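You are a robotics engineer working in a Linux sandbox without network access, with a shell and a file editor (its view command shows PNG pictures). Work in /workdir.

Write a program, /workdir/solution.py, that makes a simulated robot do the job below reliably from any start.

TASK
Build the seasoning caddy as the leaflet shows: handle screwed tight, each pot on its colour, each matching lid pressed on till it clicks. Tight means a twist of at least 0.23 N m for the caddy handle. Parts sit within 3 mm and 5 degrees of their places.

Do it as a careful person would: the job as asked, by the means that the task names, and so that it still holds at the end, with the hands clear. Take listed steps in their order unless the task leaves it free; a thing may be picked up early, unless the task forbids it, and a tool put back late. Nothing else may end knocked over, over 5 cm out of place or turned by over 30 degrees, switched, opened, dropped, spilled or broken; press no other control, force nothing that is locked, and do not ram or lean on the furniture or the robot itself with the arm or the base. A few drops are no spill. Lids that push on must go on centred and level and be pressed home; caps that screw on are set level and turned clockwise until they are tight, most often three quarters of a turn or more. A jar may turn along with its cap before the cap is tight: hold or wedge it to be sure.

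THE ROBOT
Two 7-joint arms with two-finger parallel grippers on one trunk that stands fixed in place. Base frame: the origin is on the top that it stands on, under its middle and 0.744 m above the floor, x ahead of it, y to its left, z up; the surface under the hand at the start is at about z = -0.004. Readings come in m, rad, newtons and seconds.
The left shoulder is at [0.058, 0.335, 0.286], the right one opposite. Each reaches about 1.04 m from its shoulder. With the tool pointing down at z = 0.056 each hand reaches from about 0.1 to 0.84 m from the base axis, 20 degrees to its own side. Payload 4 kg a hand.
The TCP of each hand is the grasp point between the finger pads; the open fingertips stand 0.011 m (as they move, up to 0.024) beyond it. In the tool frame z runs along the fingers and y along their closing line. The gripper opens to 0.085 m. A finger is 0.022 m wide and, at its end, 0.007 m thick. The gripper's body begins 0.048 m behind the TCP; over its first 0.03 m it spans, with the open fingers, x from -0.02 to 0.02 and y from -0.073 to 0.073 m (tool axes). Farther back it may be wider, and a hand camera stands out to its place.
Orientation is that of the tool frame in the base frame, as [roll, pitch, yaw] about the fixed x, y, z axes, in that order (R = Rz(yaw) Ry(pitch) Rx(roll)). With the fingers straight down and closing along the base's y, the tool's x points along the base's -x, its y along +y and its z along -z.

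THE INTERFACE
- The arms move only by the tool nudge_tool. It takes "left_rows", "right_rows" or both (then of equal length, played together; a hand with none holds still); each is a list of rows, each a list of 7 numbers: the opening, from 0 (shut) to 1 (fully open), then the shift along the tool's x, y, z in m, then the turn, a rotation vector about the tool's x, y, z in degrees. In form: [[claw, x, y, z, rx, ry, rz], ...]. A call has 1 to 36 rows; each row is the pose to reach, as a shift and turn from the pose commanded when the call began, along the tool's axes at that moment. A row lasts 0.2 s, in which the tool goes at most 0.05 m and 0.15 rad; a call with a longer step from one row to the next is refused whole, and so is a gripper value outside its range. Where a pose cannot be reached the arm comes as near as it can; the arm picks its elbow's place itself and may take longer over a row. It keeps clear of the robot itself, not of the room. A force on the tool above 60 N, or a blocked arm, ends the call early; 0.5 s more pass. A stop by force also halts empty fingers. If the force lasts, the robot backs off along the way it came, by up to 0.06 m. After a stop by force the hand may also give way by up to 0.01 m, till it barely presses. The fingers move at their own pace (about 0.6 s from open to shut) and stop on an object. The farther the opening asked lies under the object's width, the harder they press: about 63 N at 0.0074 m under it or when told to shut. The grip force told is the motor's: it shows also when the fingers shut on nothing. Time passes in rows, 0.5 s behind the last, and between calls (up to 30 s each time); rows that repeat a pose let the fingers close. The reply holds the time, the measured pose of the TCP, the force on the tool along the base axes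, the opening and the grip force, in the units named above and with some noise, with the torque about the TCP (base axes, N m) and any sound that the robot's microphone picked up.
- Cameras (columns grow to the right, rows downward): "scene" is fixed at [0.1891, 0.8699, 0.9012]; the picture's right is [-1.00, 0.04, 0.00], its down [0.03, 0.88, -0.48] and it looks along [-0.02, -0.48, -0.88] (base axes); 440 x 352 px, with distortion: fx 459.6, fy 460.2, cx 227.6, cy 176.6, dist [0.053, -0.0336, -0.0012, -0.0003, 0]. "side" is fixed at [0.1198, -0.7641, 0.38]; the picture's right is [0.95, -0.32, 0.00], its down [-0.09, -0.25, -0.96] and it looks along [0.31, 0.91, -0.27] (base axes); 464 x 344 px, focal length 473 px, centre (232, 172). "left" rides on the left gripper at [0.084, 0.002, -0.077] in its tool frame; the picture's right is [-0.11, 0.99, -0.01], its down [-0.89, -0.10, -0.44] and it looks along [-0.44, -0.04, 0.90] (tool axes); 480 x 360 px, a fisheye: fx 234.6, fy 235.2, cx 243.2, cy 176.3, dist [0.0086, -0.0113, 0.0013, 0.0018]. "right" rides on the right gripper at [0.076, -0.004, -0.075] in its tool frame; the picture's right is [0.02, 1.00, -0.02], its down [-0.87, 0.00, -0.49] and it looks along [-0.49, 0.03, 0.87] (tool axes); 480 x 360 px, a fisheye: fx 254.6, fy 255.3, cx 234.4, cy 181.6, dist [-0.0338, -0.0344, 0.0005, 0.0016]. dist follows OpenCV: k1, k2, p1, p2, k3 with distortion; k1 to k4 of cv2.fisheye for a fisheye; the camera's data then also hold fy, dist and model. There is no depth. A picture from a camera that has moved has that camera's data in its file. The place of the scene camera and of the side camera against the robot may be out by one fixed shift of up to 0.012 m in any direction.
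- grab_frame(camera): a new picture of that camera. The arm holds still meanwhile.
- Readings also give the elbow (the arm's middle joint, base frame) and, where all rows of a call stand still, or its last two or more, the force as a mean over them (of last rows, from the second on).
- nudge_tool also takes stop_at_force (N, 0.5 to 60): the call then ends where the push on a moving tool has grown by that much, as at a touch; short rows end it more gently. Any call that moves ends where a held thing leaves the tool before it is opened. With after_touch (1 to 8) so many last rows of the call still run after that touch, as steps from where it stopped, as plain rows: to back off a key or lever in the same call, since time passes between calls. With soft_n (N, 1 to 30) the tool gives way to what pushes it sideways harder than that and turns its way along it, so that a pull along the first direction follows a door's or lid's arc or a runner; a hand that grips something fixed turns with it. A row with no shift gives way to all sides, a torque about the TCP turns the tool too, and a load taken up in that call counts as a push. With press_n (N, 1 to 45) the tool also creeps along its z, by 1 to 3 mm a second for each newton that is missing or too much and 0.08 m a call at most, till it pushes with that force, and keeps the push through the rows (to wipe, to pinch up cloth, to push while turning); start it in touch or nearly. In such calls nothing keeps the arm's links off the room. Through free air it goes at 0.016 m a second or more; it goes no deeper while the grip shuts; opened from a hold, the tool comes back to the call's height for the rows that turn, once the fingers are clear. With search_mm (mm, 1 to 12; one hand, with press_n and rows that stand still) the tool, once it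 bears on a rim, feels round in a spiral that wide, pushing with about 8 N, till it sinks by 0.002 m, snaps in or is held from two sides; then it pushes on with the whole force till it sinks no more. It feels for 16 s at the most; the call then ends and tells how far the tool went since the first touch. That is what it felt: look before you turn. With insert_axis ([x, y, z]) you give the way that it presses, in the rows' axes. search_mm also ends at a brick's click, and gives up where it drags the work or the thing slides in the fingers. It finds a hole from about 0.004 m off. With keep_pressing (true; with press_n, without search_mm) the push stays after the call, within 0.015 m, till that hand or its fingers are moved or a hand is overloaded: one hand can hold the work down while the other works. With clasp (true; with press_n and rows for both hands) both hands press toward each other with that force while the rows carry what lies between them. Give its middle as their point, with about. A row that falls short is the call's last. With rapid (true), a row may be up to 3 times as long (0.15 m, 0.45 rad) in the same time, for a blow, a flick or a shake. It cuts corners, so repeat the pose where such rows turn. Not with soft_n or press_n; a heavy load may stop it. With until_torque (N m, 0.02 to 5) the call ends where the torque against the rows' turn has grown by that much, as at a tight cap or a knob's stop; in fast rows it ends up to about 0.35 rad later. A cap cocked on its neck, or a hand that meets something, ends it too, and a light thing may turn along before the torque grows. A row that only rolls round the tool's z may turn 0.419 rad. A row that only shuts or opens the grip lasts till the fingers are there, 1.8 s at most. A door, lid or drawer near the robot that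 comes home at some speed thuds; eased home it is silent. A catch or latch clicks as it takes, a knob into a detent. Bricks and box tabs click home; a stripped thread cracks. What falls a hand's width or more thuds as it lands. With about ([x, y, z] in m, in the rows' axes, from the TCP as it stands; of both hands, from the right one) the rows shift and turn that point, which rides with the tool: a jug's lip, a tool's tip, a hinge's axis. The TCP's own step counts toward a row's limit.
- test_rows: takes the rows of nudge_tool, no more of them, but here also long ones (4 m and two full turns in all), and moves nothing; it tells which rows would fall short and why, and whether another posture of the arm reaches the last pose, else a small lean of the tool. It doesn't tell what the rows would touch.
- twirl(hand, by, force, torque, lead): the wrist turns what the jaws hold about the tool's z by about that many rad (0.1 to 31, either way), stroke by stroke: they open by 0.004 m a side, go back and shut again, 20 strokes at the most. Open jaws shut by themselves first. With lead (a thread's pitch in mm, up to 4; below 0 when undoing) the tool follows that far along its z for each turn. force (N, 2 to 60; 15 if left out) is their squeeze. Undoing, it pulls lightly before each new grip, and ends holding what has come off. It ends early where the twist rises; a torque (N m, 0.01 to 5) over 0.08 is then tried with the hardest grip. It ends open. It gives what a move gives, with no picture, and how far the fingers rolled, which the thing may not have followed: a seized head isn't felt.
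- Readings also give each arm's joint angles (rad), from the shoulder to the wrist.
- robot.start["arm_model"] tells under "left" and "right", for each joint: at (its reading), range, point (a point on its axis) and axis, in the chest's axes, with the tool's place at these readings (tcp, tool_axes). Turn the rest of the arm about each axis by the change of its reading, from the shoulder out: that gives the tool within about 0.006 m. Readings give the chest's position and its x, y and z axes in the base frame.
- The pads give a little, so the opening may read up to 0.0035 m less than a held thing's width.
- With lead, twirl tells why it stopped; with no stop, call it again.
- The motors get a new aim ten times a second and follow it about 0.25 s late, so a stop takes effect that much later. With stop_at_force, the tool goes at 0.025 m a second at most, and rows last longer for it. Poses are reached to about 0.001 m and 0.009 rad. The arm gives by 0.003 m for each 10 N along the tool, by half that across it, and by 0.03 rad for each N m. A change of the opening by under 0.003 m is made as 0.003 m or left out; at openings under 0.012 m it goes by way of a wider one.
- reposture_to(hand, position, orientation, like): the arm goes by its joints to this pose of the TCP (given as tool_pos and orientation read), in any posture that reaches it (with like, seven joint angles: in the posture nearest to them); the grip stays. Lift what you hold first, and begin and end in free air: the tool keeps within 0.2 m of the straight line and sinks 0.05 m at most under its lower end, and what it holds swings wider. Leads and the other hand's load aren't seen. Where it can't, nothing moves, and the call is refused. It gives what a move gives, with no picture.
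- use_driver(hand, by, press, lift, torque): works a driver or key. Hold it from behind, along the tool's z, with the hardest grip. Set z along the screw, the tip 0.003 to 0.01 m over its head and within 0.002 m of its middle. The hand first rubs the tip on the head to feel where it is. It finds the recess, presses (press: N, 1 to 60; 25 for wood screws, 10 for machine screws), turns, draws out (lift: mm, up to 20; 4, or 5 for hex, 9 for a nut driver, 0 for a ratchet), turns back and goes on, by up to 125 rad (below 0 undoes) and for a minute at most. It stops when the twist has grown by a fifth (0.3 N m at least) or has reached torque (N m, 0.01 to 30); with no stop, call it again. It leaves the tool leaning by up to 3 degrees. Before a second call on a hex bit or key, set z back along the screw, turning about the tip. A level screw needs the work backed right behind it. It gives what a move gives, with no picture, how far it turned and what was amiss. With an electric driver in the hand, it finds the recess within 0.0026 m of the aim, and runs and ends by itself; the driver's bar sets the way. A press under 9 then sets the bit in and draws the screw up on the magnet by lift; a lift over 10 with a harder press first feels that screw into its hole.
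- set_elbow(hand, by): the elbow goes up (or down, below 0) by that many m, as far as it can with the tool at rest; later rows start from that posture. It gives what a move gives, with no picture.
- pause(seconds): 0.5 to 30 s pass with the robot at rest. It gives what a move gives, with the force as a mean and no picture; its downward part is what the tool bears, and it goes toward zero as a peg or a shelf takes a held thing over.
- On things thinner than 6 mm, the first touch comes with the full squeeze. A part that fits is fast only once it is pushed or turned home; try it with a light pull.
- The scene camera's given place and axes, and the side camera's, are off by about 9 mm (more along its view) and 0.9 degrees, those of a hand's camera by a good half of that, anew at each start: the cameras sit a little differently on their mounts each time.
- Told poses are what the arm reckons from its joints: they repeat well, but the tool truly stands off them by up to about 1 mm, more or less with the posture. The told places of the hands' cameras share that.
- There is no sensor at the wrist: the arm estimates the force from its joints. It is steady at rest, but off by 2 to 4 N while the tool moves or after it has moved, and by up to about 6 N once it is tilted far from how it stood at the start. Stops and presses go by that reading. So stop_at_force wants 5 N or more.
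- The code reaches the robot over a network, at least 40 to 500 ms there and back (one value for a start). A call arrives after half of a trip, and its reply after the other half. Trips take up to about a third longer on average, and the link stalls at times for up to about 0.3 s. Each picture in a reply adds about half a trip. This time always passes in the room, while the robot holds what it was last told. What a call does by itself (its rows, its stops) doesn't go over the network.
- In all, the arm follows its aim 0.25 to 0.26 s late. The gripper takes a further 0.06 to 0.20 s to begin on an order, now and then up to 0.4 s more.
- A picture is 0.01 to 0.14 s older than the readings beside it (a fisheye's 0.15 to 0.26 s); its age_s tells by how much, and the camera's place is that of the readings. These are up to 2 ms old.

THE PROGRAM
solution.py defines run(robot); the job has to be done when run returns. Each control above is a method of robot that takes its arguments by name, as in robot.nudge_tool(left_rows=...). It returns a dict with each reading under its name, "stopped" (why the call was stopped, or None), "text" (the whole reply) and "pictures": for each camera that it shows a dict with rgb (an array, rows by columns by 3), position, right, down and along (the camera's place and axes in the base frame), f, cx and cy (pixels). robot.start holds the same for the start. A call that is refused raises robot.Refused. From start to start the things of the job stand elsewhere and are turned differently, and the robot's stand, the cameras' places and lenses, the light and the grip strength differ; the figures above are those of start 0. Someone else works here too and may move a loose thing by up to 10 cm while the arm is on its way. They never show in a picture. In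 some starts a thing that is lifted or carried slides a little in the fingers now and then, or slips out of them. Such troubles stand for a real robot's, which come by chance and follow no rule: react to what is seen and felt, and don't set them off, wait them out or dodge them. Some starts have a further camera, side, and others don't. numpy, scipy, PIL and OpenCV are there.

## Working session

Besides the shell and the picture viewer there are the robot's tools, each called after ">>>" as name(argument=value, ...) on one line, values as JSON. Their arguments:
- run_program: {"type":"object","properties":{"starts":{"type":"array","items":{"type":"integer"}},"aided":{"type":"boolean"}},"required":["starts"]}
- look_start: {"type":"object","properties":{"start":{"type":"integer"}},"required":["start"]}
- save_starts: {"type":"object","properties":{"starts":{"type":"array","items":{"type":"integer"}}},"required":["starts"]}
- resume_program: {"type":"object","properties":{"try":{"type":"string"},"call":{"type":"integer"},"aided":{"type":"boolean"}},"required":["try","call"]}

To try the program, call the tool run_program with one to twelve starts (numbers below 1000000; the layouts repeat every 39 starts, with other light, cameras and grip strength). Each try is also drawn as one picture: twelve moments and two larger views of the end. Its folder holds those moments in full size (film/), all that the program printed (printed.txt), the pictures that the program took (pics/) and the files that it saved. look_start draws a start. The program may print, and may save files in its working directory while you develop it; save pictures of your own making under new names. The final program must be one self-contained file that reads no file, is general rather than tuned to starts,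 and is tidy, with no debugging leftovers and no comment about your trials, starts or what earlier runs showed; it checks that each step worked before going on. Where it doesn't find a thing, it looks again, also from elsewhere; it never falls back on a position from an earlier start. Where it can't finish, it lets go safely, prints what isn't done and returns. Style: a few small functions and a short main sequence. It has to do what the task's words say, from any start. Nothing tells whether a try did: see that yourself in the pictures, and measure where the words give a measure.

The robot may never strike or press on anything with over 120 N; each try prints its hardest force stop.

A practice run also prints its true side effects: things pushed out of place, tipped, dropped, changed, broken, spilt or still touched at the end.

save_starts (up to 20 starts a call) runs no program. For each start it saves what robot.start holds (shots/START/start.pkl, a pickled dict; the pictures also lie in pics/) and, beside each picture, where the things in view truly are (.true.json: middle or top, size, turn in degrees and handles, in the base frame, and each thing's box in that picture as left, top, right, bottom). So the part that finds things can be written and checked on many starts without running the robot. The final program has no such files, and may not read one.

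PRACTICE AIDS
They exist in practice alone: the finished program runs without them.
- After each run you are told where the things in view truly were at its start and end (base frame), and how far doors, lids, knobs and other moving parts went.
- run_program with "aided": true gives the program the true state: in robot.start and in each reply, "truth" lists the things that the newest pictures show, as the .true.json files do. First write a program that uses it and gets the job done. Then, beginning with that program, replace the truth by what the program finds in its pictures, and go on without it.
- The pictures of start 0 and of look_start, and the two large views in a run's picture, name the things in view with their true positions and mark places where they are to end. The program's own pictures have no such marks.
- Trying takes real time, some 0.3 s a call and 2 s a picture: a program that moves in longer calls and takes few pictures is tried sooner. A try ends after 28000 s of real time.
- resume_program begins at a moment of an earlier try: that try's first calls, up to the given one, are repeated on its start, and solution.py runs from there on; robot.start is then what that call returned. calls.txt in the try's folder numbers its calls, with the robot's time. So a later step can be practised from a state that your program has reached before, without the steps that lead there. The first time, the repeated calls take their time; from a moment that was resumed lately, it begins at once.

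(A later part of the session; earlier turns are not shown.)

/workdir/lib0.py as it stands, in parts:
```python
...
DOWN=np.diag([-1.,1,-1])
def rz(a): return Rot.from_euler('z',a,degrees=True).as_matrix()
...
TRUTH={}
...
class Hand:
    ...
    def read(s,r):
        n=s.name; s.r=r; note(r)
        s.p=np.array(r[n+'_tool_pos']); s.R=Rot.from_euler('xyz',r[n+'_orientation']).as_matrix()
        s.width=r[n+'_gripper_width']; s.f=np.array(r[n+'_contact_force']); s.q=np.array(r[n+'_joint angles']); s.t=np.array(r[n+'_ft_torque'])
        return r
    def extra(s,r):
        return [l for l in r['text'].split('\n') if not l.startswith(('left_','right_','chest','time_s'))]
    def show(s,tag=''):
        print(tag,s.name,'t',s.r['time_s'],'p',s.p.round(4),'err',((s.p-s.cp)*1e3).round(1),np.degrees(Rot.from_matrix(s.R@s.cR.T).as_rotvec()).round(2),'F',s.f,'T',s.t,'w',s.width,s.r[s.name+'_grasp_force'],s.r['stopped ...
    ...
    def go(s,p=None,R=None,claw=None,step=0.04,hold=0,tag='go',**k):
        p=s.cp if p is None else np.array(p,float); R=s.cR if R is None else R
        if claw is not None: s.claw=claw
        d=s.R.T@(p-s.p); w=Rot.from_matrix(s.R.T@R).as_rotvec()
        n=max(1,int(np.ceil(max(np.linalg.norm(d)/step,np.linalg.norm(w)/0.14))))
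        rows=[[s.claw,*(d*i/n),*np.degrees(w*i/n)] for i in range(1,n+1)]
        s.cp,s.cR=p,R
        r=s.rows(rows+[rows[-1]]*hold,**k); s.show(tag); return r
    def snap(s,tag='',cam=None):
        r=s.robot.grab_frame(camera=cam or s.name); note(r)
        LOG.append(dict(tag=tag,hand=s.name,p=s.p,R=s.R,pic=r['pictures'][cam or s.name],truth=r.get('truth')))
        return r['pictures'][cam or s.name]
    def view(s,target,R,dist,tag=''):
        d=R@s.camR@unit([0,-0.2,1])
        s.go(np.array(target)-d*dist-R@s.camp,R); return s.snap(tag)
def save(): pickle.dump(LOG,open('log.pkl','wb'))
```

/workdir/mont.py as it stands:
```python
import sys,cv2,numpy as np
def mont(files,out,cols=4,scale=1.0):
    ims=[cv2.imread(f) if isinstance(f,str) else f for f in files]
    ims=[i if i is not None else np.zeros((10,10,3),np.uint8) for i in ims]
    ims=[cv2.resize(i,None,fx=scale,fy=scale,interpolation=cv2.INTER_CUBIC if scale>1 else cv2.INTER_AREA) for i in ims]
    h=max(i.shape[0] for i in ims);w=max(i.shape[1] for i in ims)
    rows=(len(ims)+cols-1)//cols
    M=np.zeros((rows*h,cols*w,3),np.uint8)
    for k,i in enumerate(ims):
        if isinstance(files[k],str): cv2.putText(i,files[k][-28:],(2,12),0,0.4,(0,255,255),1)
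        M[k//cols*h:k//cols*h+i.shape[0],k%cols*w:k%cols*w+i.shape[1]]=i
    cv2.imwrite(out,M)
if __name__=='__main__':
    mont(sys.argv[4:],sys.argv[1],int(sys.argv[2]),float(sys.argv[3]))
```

View /workdir/v/a.png

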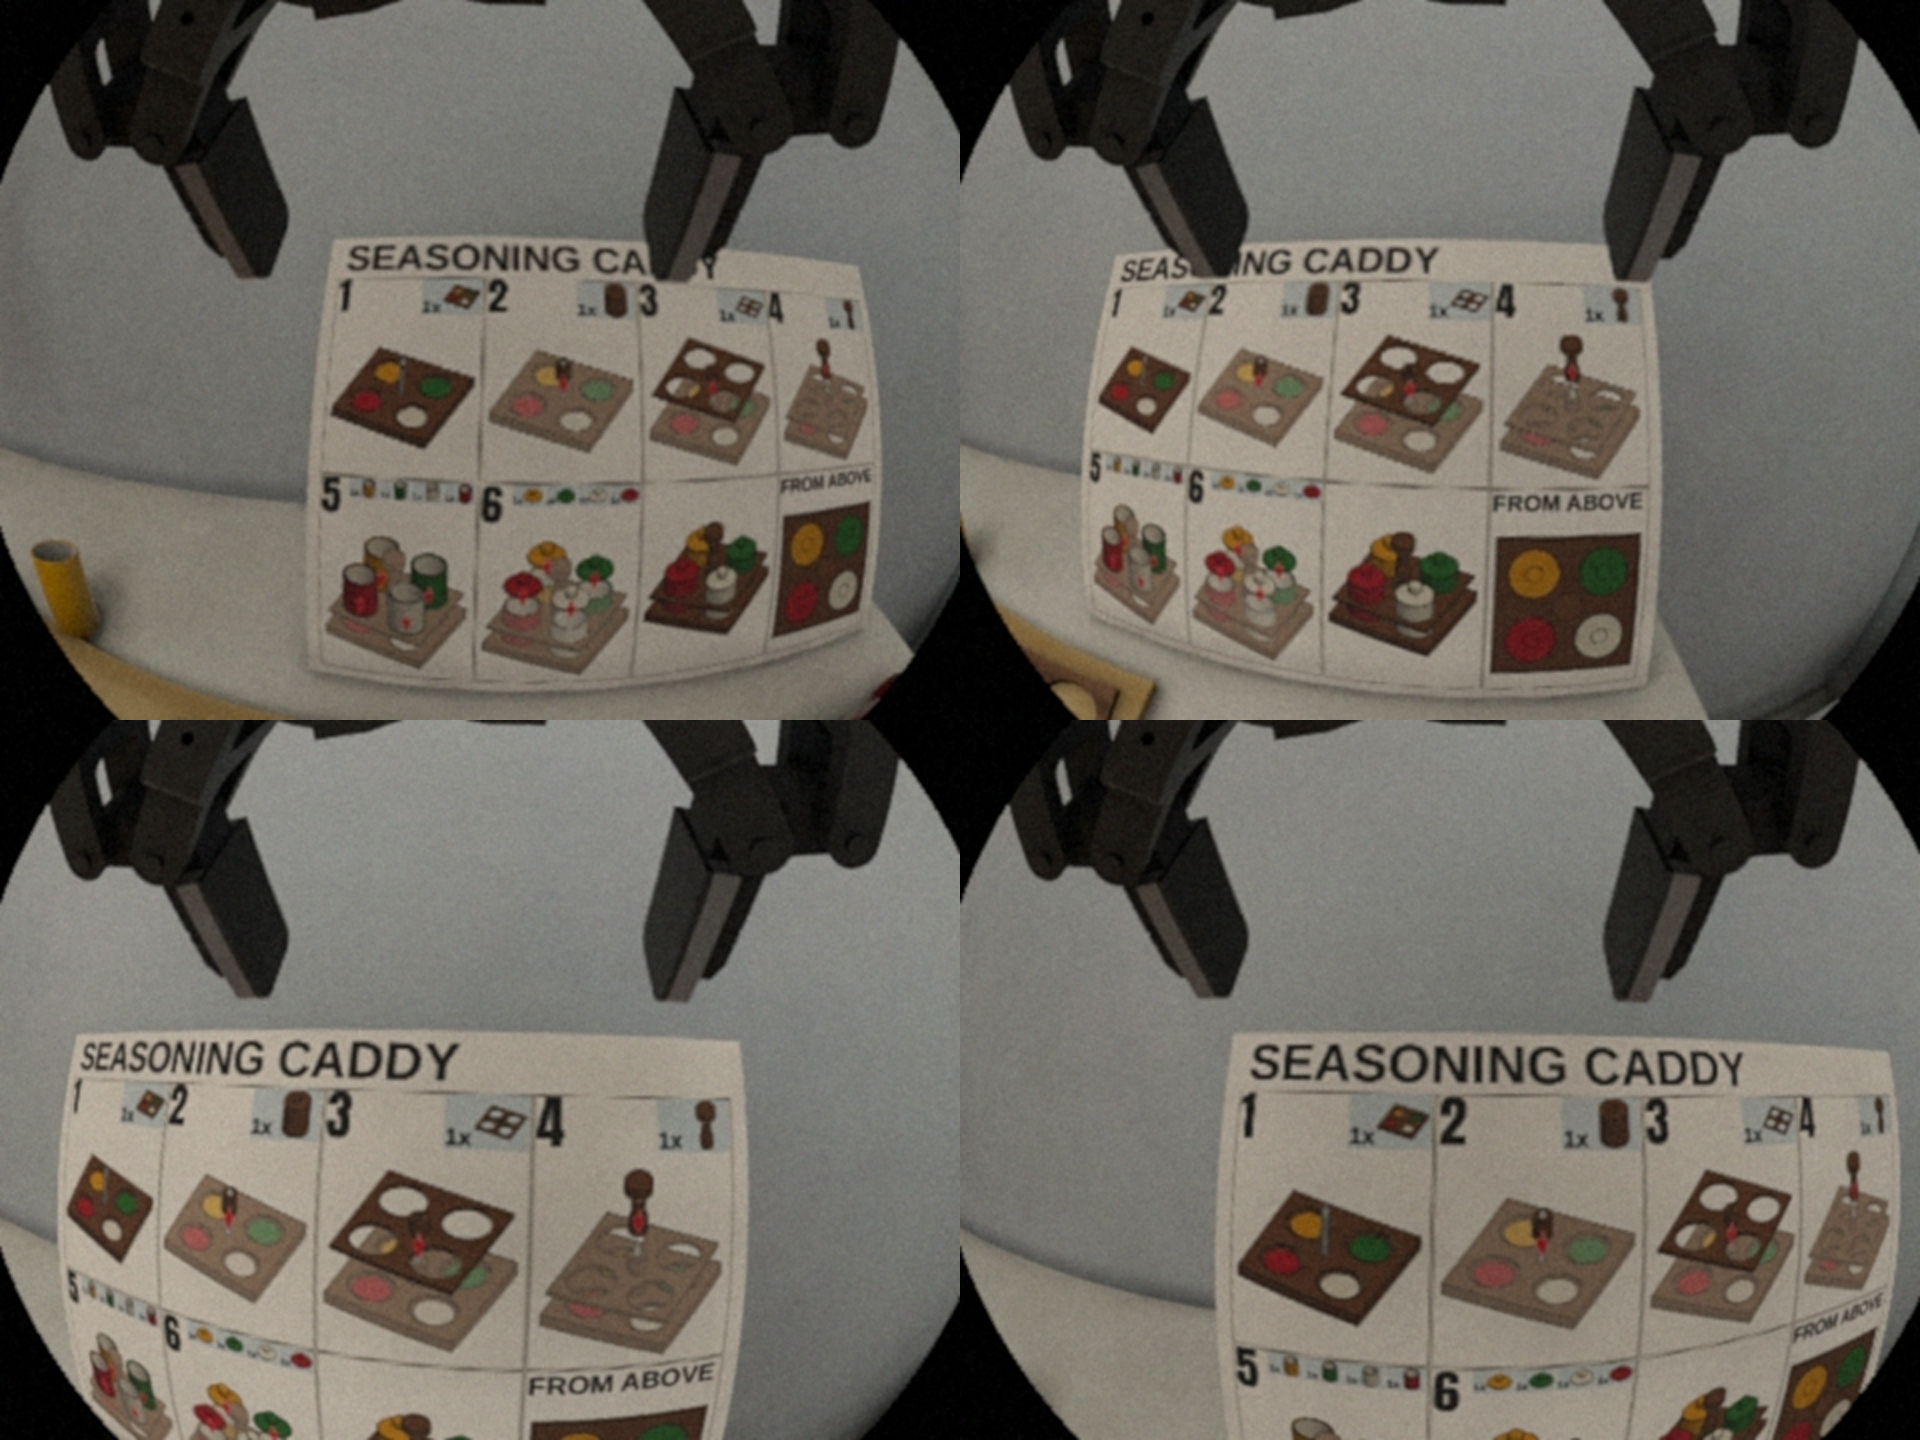

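View /workdir/v/b.png

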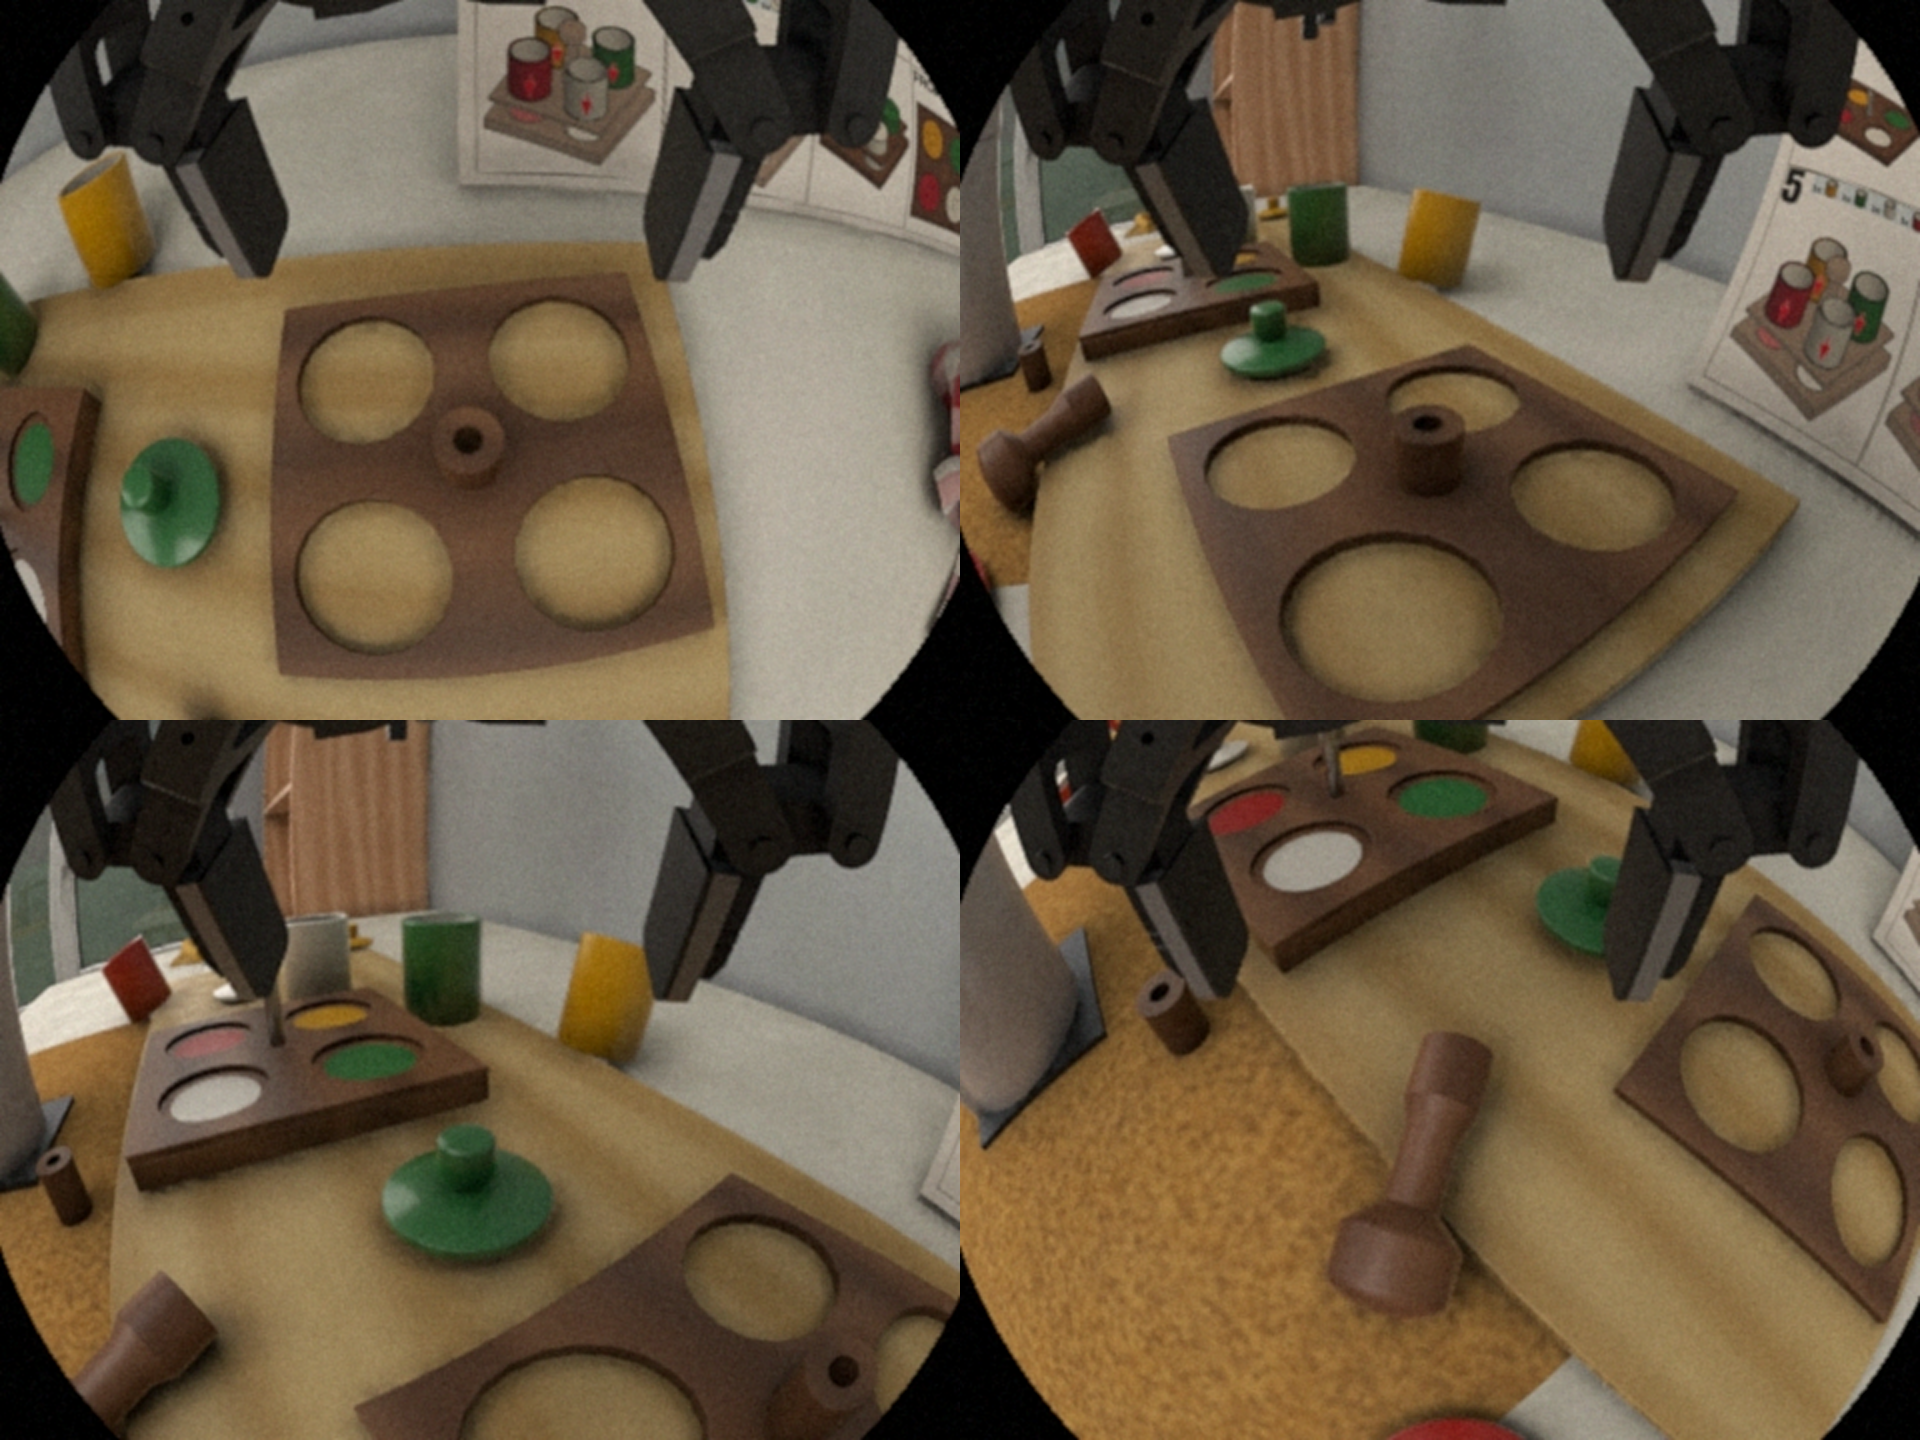

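View /workdir/v/c.png

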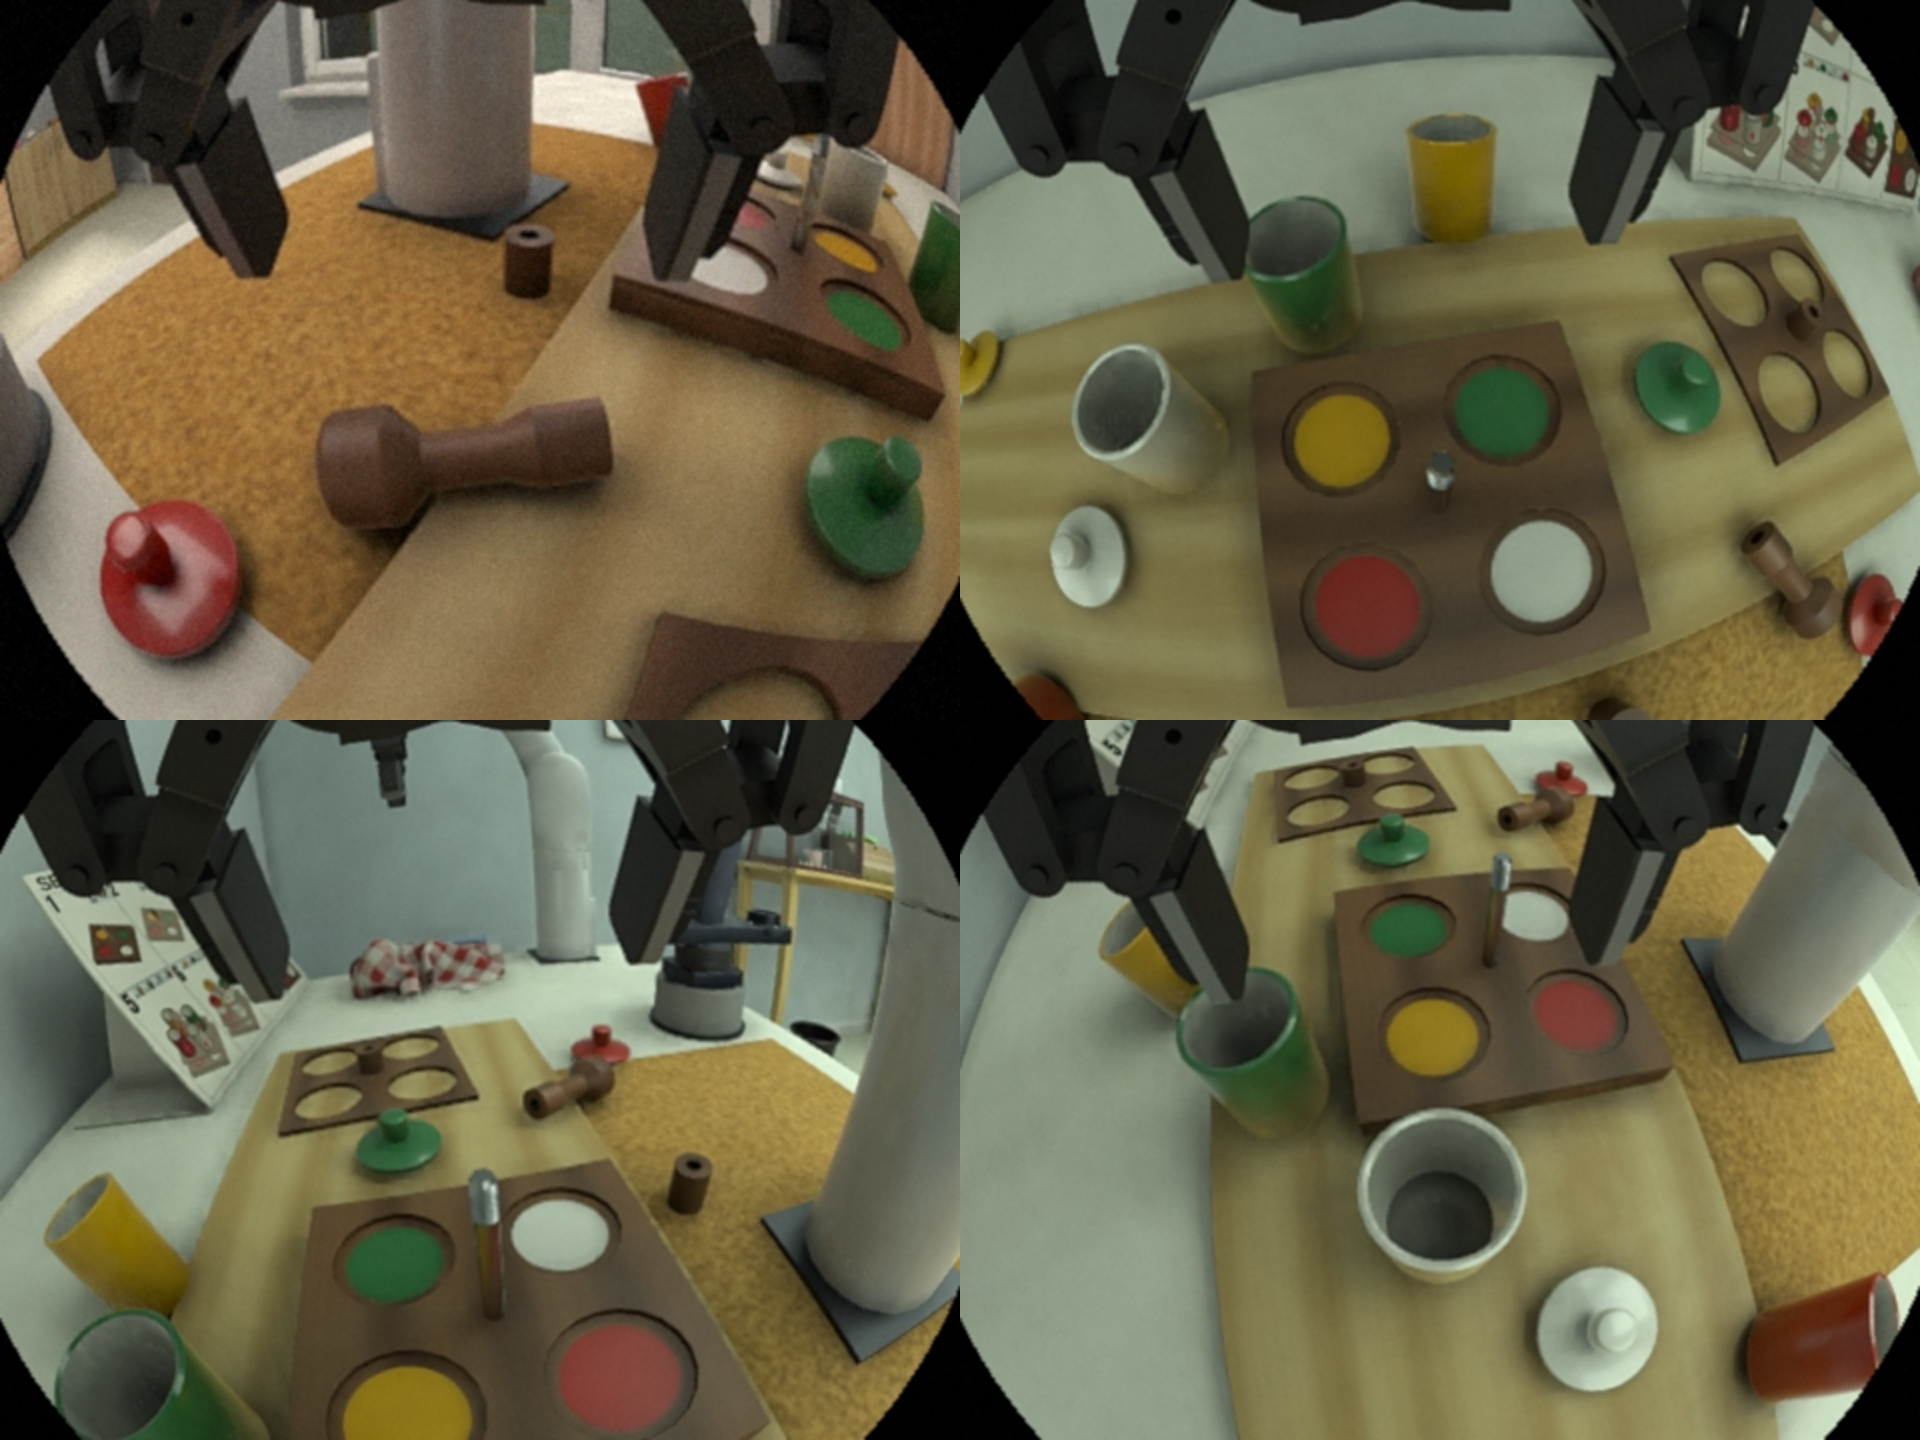

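```bash
cd /workdir; python3 - <<'E'
s=open('lib0.py').read()
s=s.replace("d=s.R.T@(p-s.p); w=Rot.from_matrix(s.R.T@R).as_rotvec()","d=s.cR.T@(p-s.cp); w=Rot.from_matrix(s.cR.T@R).as_rotvec()")
s=s.replace("s.show(tag); return r","s.show(tag)\n        if r['stopped'] or 'press_n' in k: s.cp,s.cR=s.p.copy(),s.R.copy()\n        return r")
s=s.replace("'chest','time_s'))]","'chest','time_s','left joints','right joints'))]")
open('lib0.py','w').write(s)
E
cat lib0.py > solution.py; cat >> solution.py <<'E'
def run(robot):
    L,Rr=Hand(robot,'left'),Hand(robot,'right')
    C=lambda n: np.array(TRUTH[n]['centre'])
    top=lambda n: np.array([*C(n)[:2],TRUTH[n]['foot_top_z'][1]])
    Z=np.array([0,0,1.])
    def tell(*ns):
        for n in ns: print('   ',{k:v for k,v in TRUTH[n].items() if k!='box'})
    try:
        H=Rr
        B=top('caddy base')
        H.go([0.4,0.0,0.2],DOWN)
        H.go(); H.go()
        for d in ([.0005,0,0],[.0005,0,0],[.0005,0,0],[-.0005,0,0],[-.0005,0,0],[0,.001,0],[0,.001,0],[0,-.001,0],[0,-.001,0],[0,0,-.01],[0,0,-.01],[0,0,.02],[0,0,-.02]):
            H.go(H.cp+d,tag=str(d))
        S=top('wooden spacer'); R=rz(-20)@DOWN
        H.go(S+Z*.15,R,0.5); H.go(S+Z*.05); H.snap(); H.go(S+Z*0.002); H.go(claw=0.018/0.085,hold=3); H.snap()
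        H.go(S+Z*.13); H.snap(); tell('wooden spacer')
        H.go(B+Z*0.04); H.snap(); tell('wooden spacer')
        H.go(B+Z*0.01,step=.003,stop_at_force=6); H.snap(); tell('wooden spacer')
        H.go(B-Z*0.038,step=.005,stop_at_force=6); H.snap(); tell('wooden spacer')
        H.go(claw=0.5,hold=2); H.go(B+Z*.08); H.snap(); tell('wooden spacer','caddy base')
        S=top('four hole plate'); R=rz(TRUTH['four hole plate']['yaw']-45)@DOWN
        H.go(S+Z*.15,R,0.5); H.go(S+Z*.05); H.snap(); H.go(S+Z*0.004); H.go(claw=0,hold=3); H.snap()
        H.go(S+Z*.13); H.snap(); tell('four hole plate')
        R=rz(TRUTH['caddy base']['yaw']+90-45)@DOWN
        H.go(B+Z*0.06,R); H.go(B+Z*0.04,R); H.snap(); tell('four hole plate')
        H.go(B+Z*0.01,step=.003,stop_at_force=6); H.snap(); tell('four hole plate')
        H.go(B-Z*0.03,step=.005,stop_at_force=6); H.snap(); tell('four hole plate')
        H.go(claw=0.5,hold=2); H.go(B+Z*.08); H.snap(); tell('four hole plate','caddy base')
        H.view(C('caddy handle'),rz(-20)@DOWN,0.25); tell('caddy handle')
        H.view(C('caddy handle'),rz(-110)@DOWN,0.22); 
        H.view(C('caddy handle'),rz(-200)@DOWN,0.22); 
    finally: save()
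E
```

```text
(no output)
```

>>> run_program(starts=[13], aided=true)

```text
start 13: the program ran to its end; ended at 67 s after 57 calls; force stops 0; side effects: none; picture: runs/004_start13/film.png
truly, at the start (base frame, m): caddy base middle [0.362, 0.098, 0.044], turned -105.0 degrees; wooden spacer middle [0.353, 0.245, 0.014], turned -142.0 degrees; four hole plate middle [0.378, -0.166, 0.013], turned 10.0 degrees; yellow seasoning pot middle [0.308, 0.43, 0.033], turned 137.0 degrees; white seasoning pot middle [0.465, 0.479, 0.022], turned -111.0 degrees; red seasoning pot middle [0.242, 0.343, 0.022], turned 64.0 degrees; green seasoning pot middle [0.469, 0.388, 0.033], turned -135.0 degrees; caddy handle middle [0.234, 0.078, 0.01], turned -160.0 degrees; yellow pot lid middle [0.533, 0.29, 0.012], turned 73.0 degrees; white pot lid middle [0.219, 0.139, 0.005], turned -7.0 degrees; red pot lid middle [0.243, -0.231, 0.013], turned 152.0 degrees; green pot lid middle [0.521, 0.176, 0.012], turned -162.0 degrees; bamboo board middle [0.376, 0.109, -0.004], turned -95.0 degrees; yellow t-shirt middle [0.399, 0.678, 0.022], its own corners (two of the hem, then the upper outer ends) [[0.396, 0.599, -0.008], [0.394, 0.671, -0.008], [0.501, 0.718, -0.009], [0.317, 0.63, -0.009]], the middle of its top edge [0.429, 0.759, -0.005], 21% lying open
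truly, at the end (base frame, m): caddy base middle [0.362, 0.098, 0.044], turned -105.0 degrees; wooden spacer middle [0.362, 0.098, 0.033], turned -117.0 degrees; four hole plate middle [0.362, 0.098, 0.059], turned -15.0 degrees; yellow seasoning pot middle [0.308, 0.43, 0.033], turned 137.0 degrees; white seasoning pot middle [0.465, 0.479, 0.022], turned -111.0 degrees; red seasoning pot middle [0.242, 0.343, 0.022], turned 64.0 degrees; green seasoning pot middle [0.469, 0.388, 0.033], turned -135.0 degrees; caddy handle middle [0.233, 0.08, 0.009], turned 151.0 degrees; yellow pot lid middle [0.533, 0.29, 0.012], turned 73.0 degrees; white pot lid middle [0.219, 0.139, 0.005], turned -7.0 degrees; red pot lid middle [0.243, -0.231, 0.013], turned 152.0 degrees; green pot lid middle [0.521, 0.176, 0.012], turned -162.0 degrees; bamboo board middle [0.376, 0.109, -0.004], turned -95.0 degrees; yellow t-shirt middle [0.399, 0.678, 0.022], its own corners (two of the hem, then the upper outer ends) [[0.396, 0.599, -0.008], [0.394, 0.671, -0.008], [0.501, 0.718, -0.009], [0.317, 0.63, -0.009]], the middle of its top edge [0.429, 0.759, -0.005], 21% lying open
[0.147, 0.147, 0.025], 'yaw': -15.0, 'tilt': 0, 'foot_top_z': [0.099, 0.124]}
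go right t 52.4 p [0.3623 0.0972 0.1004] err [ 0.3 -0.8  2.4] [ 0.19 -0.33  0.21] F [-0.6 -0.6  1.9] T [ 0.2  -0.15 -0.02] w 0.0216 79.5 stopped in row 11 (right hand): the force on the tool changed by as much as was asked; the commanded pose now lies on the row's line, as far along as the tool got ["stopped in row 11 (right hand): the force on the tool changed by as much as was asked; the commanded pose now lies on the row's line, as far along as the tool got"] []
    {'name': 'four hole plate', 'centre': [0.363, 0.097, 0.083], 'size': [0.147, 0.147, 0.025], 'yaw': -15.0, 'tilt': 0, 'foot_top_z': [0.071, 0.096]}
go right t 53.9 p [0.3624 0.0976 0.1004] err [ 0.4 -0.4 42.4] [ 0.06 -0.1   0.  ] F [-0.4 -0.6  1.6] T [ 0.23 -0.15  0.02] w 0.0216 79.1 stopped in row 2 (right hand): the force on the tool changed by as much as was asked; the commanded pose now lies on the row's line, as far along as the tool got ["stopped in row 2 (right hand): the force on the tool changed by as much as was asked; the commanded pose now lies on the row's line, as far along as the tool got"] []
    {'name': 'four hole plate', 'centre': [0.363, 0.098, 0.083], 'size': [0.147, 0.147, 0.025], 'yaw': -15.0, 'tilt': 0, 'foot_top_z': [0.071, 0.096]}
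go right t 55.8 p [0.362  0.0972 0.1004] err [-0.4 -0.4  0. ] [-0.2   0.35 -0.52] F [-0.5 -0.9  1. ] T [ 0.24 -0.16  0.  ] w 0.0433 0.0 None [] []
go right t 57.7 p [0.3619 0.0985 0.1673] err [-0.1  0.5 -0.7] [-0.3   0.29 -0.52] F [-0.3 -1.1  1.3] T [ 0.09 -0.09  0.03] w 0.0433 0.0 None [] []
    {'name': 'four hole plate', 'centre': [0.362, 0.098, 0.059], 'size': [0.147, 0.147, 0.025], 'yaw': -15.0, 'tilt': 0, 'foot_top_z': [0.046, 0.071]}
    {'name': 'caddy base', 'centre': [0.362, 0.098, 0.044], 'size': [0.155, 0.155, 0.087], 'yaw': -105.0, 'tilt': 0, 'foot_top_z': [0.001, 0.088]}
go right t 59.6 p [0.2593 0.0736 0.1738] err [-0.5  1.2  0.2] [ 0.09 -0.03  0.03] F [-0.3 -1.2 -0.3] T [ 0.2  -0.12  0.  ] w 0.0433 0.1 None [] []
    {'name': 'caddy handle', 'centre': [0.233, 0.08, 0.009], 'size': [0.033, 0.033, 0.076], 'yaw': 151.0, 'tilt': 96, 'foot_top_z': [-0.013, 0.032]}
go right t 63.0 p [0.2219 0.0484 0.1449] err [-0.7  1.   0.7] [-0.08  0.43 -0.73] F [ 0.6 -1.2  0.3] T [ 0.34 -0.03 -0.03] w 0.0433 0.1 None [] []
go right t 66.4 p [0.1996 0.0921 0.1439] err [-0.8  1.7 -0.3] [-0.15  0.18 -0.4 ] F [-0.8 -1.7  0.3] T [ 0.15 -0.34 -0.07] w 0.0433 0.0 None [] []
```

```bash
cd /workdir; cat runs/*_start13/printed.txt | cut -c1-400
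```

```text
go right t 1.2 p [ 0.3998 -0.0008  0.2003] err [-0.2 -0.8  0.3] [0.09 0.   0.09] F [-0.9  0.   1.1] T [ 0.12 -0.13 -0.18] w 0.0853 0.0 None [] []
go right t 2.1 p [ 0.3996 -0.0006  0.2002] err [-0.4 -0.6  0.2] [-0.03 -0.    0.09] F [-0.9  0.1  1.2] T [ 0.11 -0.13 -0.16] w 0.0853 0.1 None [] []
go right t 3.0 p [ 0.3996 -0.0006  0.2002] err [-0.4 -0.6  0.2] [-0.03 -0.    0.09] F [-0.9  0.1  1.1] T [ 0.11 -0.13 -0.16] w 0.0853 0.1 None [] []
[0.0005, 0, 0] right t 3.9 p [4.005e-01 2.000e-04 2.000e-01] err [0.  0.2 0. ] [-0.03 -0.    0.09] F [-0.9 -0.4  0.4] T [ 0.2  -0.12 -0.21] w 0.0853 0.1 None [] []
[0.0005, 0, 0] right t 4.8 p [4.005e-01 1.000e-04 2.000e-01] err [-0.5  0.1  0. ] [-0.03 -0.    0.09] F [-0.9 -0.4  0.5] T [ 0.2  -0.12 -0.21] w 0.0853 0.1 None [] []
[0.0005, 0, 0] right t 5.7 p [ 0.4022 -0.0005  0.2002] err [ 0.7 -0.5  0.2] [-0.03 -0.    0.09] F [-1.1 -0.1  0.4] T [ 0.12 -0.14 -0.21] w 0.0853 0.1 None [] []
[-0.0005, 0, 0] right t 6.6 p [4.005e-01 1.000e-04 1.998e-01] err [-0.5  0.1 -0.2] [-0.03 -0.    0.09] F [-0.9 -0.3  0.2] T [ 0.21 -0.15 -0.22] w 0.0853 0.0 None [] []
[-0.0005, 0, 0] right t 7.5 p [ 0.4006 -0.      0.1999] err [ 0.1 -0.  -0.1] [-0.03 -0.    0.09] F [-0.9 -0.3  0.2] T [ 0.21 -0.15 -0.22] w 0.0853 0.1 None [] []
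[0, 0.001, 0] right t 8.5 p [0.4009 0.0013 0.2   ] err [0.4 0.3 0. ] [-0.03 -0.    0.09] F [-0.9 -0.5  0.5] T [ 0.25 -0.14 -0.2 ] w 0.0853 0.1 None [] []
[0, 0.001, 0] right t 9.4 p [0.4009 0.0012 0.1999] err [ 0.4 -0.8 -0.1] [-0.03 -0.    0.09] F [-1.  -0.5  0.4] T [ 0.25 -0.15 -0.2 ] w 0.0853 0.1 None [] []
[0, -0.001, 0] right t 10.3 p [0.4009 0.0012 0.2   ] err [0.4 0.2 0. ] [-0.03 -0.    0.09] F [-0.9 -0.6  0.4] T [ 0.26 -0.14 -0.2 ] w 0.0853 0.1 None [] []
[0, -0.001, 0] right t 11.2 p [ 4.007e-01 -2.000e-04  1.999e-01] err [ 0.2 -0.2 -0.1] [-0.03 -0.    0.09] F [-0.7 -0.3  0.5] T [ 0.12 -0.1  -0.16] w 0.0853 0.2 None [] []
[0, 0, -0.01] right t 12.1 p [0.4007 0.     0.19  ] err [0.2 0.  0. ] [-0.03 -0.    0.02] F [-1.3  0.5  1.2] T [-0.06 -0.25 -0.15] w 0.0853 0.1 None [] []
[0, 0, -0.01] right t 13.0 p [4.008e-01 2.000e-04 1.806e-01] err [0.3 0.2 0.6] [-0.03 -0.    0.09] F [-1.5  0.5  1.8] T [ 0.06 -0.33 -0.1 ] w 0.0853 0.1 None [] []
[0, 0, 0.02] right t 13.8 p [0.4001 0.     0.2008] err [-0.4  0.   0.8] [-0.03 -0.06  0.02] F [-1.4  0.   1.2] T [ 0.01 -0.18 -0.13] w 0.0853 0.1 None [] []
[0, 0, -0.02] right t 14.7 p [ 4.007e-01 -2.000e-04  1.801e-01] err [ 0.2 -0.2  0.1] [-0.09 -0.    0.09] F [-0.8 -0.4  1. ] T [ 0.14 -0.07 -0.11] w 0.0853 0.0 None [] []
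go right t 17.6 p [0.3538 0.2442 0.1778] err [ 0.8 -0.8 -0.2] [0.06 0.1  0.08] F [-1.3 -1.   0.8] T [ 0.18 -0.28 -0.1 ] w 0.0424 0.0 None [] []
go right t 18.9 p [0.3539 0.2448 0.0783] err [ 0.9 -0.2  0.3] [0.06 0.1  0.08] F [-0.4 -0.9  0.9] T [ 0.16 -0.07 -0.09] w 0.0424 0.1 None [] []
go right t 21.0 p [0.3534 0.2451 0.0301] err [0.4 0.1 0.1] [0.06 0.1  0.08] F [-0.5  0.   0.8] T [ 0.08 -0.16  0.11] w 0.0424 0.1 None [] []
go right t 22.7 p [0.3534 0.245  0.03  ] err [0.4 0.  0. ] [0.06 0.1  0.08] F [-0.5  0.   0.8] T [ 0.08 -0.16  0.12] w 0.0212 21.0 None [] []
go right t 24.5 p [0.353  0.245  0.1585] err [0.  0.  0.5] [0.06 0.1  0.08] F [ 0.  -0.9  0.6] T [ 0.14 -0.08  0.03] w 0.0212 21.0 None [] []
    {'name': 'wooden spacer', 'centre': [0.353, 0.245, 0.142], 'size': [0.022, 0.022, 0.027], 'yaw': -142.0, 'tilt': 0, 'foot_top_z': [0.129, 0.156]}
go right t 26.2 p [0.3621 0.098  0.1283] err [0.1 0.  0.3] [0.29 0.02 0.08] F [0.  0.3 1. ] T [ 0.04 -0.05 -0.07] w 0.0212 21.2 None [] []
    {'name': 'wooden spacer', 'centre': [0.362, 0.098, 0.112], 'size': [0.022, 0.022, 0.027], 'yaw': -142.0, 'tilt': 0, 'foot_top_z': [0.099, 0.126]}
go right t 29.4 p [0.3629 0.0984 0.1002] err [0.9 0.4 2.2] [ 0.09 -0.03  0.14] F [ 1.3 -0.2  5.1] T [0.03 0.1  0.07] w 0.0212 21.1 None [] []
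    {'name': 'wooden spacer', 'centre': [0.362, 0.099, 0.084], 'size': [0.022, 0.022, 0.027], 'yaw': -142.0, 'tilt': 0, 'foot_top_z': [0.071, 0.098]}
go right t 30.8 p [0.3622 0.0981 0.0994] err [ 0.2  0.1 49.4] [-0.05  0.14  0.08] F [ 0.4 -0.6  0.6] T [0.15 0.09 0.01] w 0.0212 20.6 stopped in row 2 (right hand): the force on the tool changed by as much as was asked; the commanded pose now lies on the row's line, as far along as the tool got ["stopped in row 2 (right hand): the force on the tool changed by as much as was asked; the commanded po
    {'name': 'wooden spacer', 'centre': [0.362, 0.098, 0.084], 'size': [0.022, 0.022, 0.027], 'yaw': -142.0, 'tilt': 0, 'foot_top_z': [0.071, 0.098]}
go right t 32.6 p [0.3624 0.0983 0.0999] err [0.2 0.2 0.5] [ 0.06 -0.02 -0.  ] F [ 0.2 -0.5  0.6] T [ 0.13  0.07 -0.02] w 0.042 0.0 None [] []
go right t 34.4 p [0.3616 0.0978 0.1677] err [-0.4 -0.2 -0.3] [ 0.06 -0.02 -0.  ] F [-0.4 -1.2  0.6] T [ 0.28 -0.15  0.07] w 0.042 0.0 None [] []
    {'name': 'wooden spacer', 'centre': [0.362, 0.098, 0.033], 'size': [0.022, 0.022, 0.027], 'yaw': -117.0, 'tilt': 0, 'foot_top_z': [0.019, 0.046]}
    {'name': 'caddy base', 'centre': [0.362, 0.098, 0.044], 'size': [0.155, 0.155, 0.087], 'yaw': -105.0, 'tilt': 0, 'foot_top_z': [0.001, 0.088]}
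go right t 37.6 p [ 0.3775 -0.1658  0.176 ] err [-0.5  0.2  0. ] [ 0.2  -0.28 -0.1 ] F [-0.8 -0.9  0.5] T [ 0.2  -0.11 -0.05] w 0.042 0.1 None [] []
go right t 39.0 p [ 0.3779 -0.1654  0.0764] err [-0.1  0.6  0.4] [ 0.26 -0.18 -0.1 ] F [-0.2  0.3  0.3] T [-0.03 -0.15 -0.05] w 0.042 0.1 None [] []
go right t 40.4 p [ 0.3782 -0.1657  0.0303] err [0.2 0.3 0.3] [ 0.26 -0.18 -0.21] F [-0.5 -1.   0.7] T [ 0.22 -0.11 -0.06] w 0.042 0.0 None [] []
go right t 42.3 p [ 0.3782 -0.1658  0.0304] err [0.2 0.2 0.4] [ 0.26 -0.18 -0.21] F [-0.3 -1.3  0.6] T [ 0.23 -0.14 -0.09] w 0.0216 80.0 None [] []
go right t 44.8 p [ 0.3769 -0.1662  0.1553] err [-1.1 -0.2 -0.7] [ 0.26 -0.18 -0.21] F [-0.1 -1.4  0.1] T [ 0.29 -0.03 -0.04] w 0.0216 79.2 None [] []
    {'name': 'four hole plate', 'centre': [0.377, -0.166, 0.139], 'size': [0.147, 0.147, 0.025], 'yaw': 10.0, 'tilt': 0, 'foot_top_z': [0.126, 0.151]}
go right t 47.9 p [0.3622 0.0971 0.149 ] err [ 0.2 -0.9  1. ] [ 0.25 -0.43  0.09] F [-0.1 -0.3 -0.4] T [ 0.2  -0.12 -0.02] w 0.0216 80.2 None [] []
go right t 48.8 p [0.3622 0.0971 0.1284] err [ 0.2 -0.9  0.4] [ 0.09 -0.38  0.21] F [-1.2  0.6  0.1] T [-0.05 -0.32  0.  ] w 0.0216 79.5 None [] []
    {'name': 'four hole plate', 'centre': [0.363, 0.097, 0.111], 'size': [0.147, 0.147, 0.025], 'yaw': -15.0, 'tilt': 0, 'foot_top_z': [0.099, 0.124]}
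go right t 52.4 p [0.3623 0.0972 0.1004] err [ 0.3 -0.8  2.4] [ 0.19 -0.33  0.21] F [-0.6 -0.6  1.9] T [ 0.2  -0.15 -0.02] w 0.0216 79.5 stopped in row 11 (right hand): the force on the tool changed by as much as was asked; the commanded pose now lies on the row's line, as far along as the tool got ["stopped in row 11 (right hand): the force on the tool changed by as much as was asked; the command
    {'name': 'four hole plate', 'centre': [0.363, 0.097, 0.083], 'size': [0.147, 0.147, 0.025], 'yaw': -15.0, 'tilt': 0, 'foot_top_z': [0.071, 0.096]}
go right t 53.9 p [0.3624 0.0976 0.1004] err [ 0.4 -0.4 42.4] [ 0.06 -0.1   0.  ] F [-0.4 -0.6  1.6] T [ 0.23 -0.15  0.02] w 0.0216 79.1 stopped in row 2 (right hand): the force on the tool changed by as much as was asked; the commanded pose now lies on the row's line, as far along as the tool got ["stopped in row 2 (right hand): the force on the tool changed by as much as was asked; the commanded
    {'name': 'four hole plate', 'centre': [0.363, 0.098, 0.083], 'size': [0.147, 0.147, 0.025], 'yaw': -15.0, 'tilt': 0, 'foot_top_z': [0.071, 0.096]}
go right t 55.8 p [0.362  0.0972 0.1004] err [-0.4 -0.4  0. ] [-0.2   0.35 -0.52] F [-0.5 -0.9  1. ] T [ 0.24 -0.16  0.  ] w 0.0433 0.0 None [] []
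go right t 57.7 p [0.3619 0.0985 0.1673] err [-0.1  0.5 -0.7] [-0.3   0.29 -0.52] F [-0.3 -1.1  1.3] T [ 0.09 -0.09  0.03] w 0.0433 0.0 None [] []
    {'name': 'four hole plate', 'centre': [0.362, 0.098, 0.059], 'size': [0.147, 0.147, 0.025], 'yaw': -15.0, 'tilt': 0, 'foot_top_z': [0.046, 0.071]}
    {'name': 'caddy base', 'centre': [0.362, 0.098, 0.044], 'size': [0.155, 0.155, 0.087], 'yaw': -105.0, 'tilt': 0, 'foot_top_z': [0.001, 0.088]}
go right t 59.6 p [0.2593 0.0736 0.1738] err [-0.5  1.2  0.2] [ 0.09 -0.03  0.03] F [-0.3 -1.2 -0.3] T [ 0.2  -0.12  0.  ] w 0.0433 0.1 None [] []
    {'name': 'caddy handle', 'centre': [0.233, 0.08, 0.009], 'size': [0.033, 0.033, 0.076], 'yaw': 151.0, 'tilt': 96, 'foot_top_z': [-0.013, 0.032]}
go right t 63.0 p [0.2219 0.0484 0.1449] err [-0.7  1.   0.7] [-0.08  0.43 -0.73] F [ 0.6 -1.2  0.3] T [ 0.34 -0.03 -0.03] w 0.0433 0.1 None [] []
go right t 66.4 p [0.1996 0.0921 0.1439] err [-0.8  1.7 -0.3] [-0.15  0.18 -0.4 ] F [-0.8 -1.7  0.3] T [ 0.15 -0.34 -0.07] w 0.0433 0.0 None [] []
```

```bash
cd /workdir; cat > show.py <<'E'
import pickle,cv2,sys,glob
from mont import mont
def load(run): return pickle.load(open(glob.glob(f'runs/{int(run):03d}_*/log.pkl')[0],'rb'))
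if __name__=='__main__':
    L=load(sys.argv[1]); sc=float(sys.argv[2]); idx=eval(sys.argv[3]) if len(sys.argv)>3 else range(len(L))
    ims=[]
    for i in idx:
        im=cv2.rotate(L[i]['pic']['rgb'][...,::-1],cv2.ROTATE_180) if L[i]['pic'].get('model')=='fisheye' else L[i]['pic']['rgb'][...,::-1].copy()
        cv2.putText(im,f"{i} {L[i]['tag']}",(2,12),0,0.45,(0,255,255),1); ims.append(im)
    print(len(L))
    mont(ims,'v/a.png',int(round(4/sc)),sc)
E
python3 show.py 4 1 "range(16)"
```

```text
17
```

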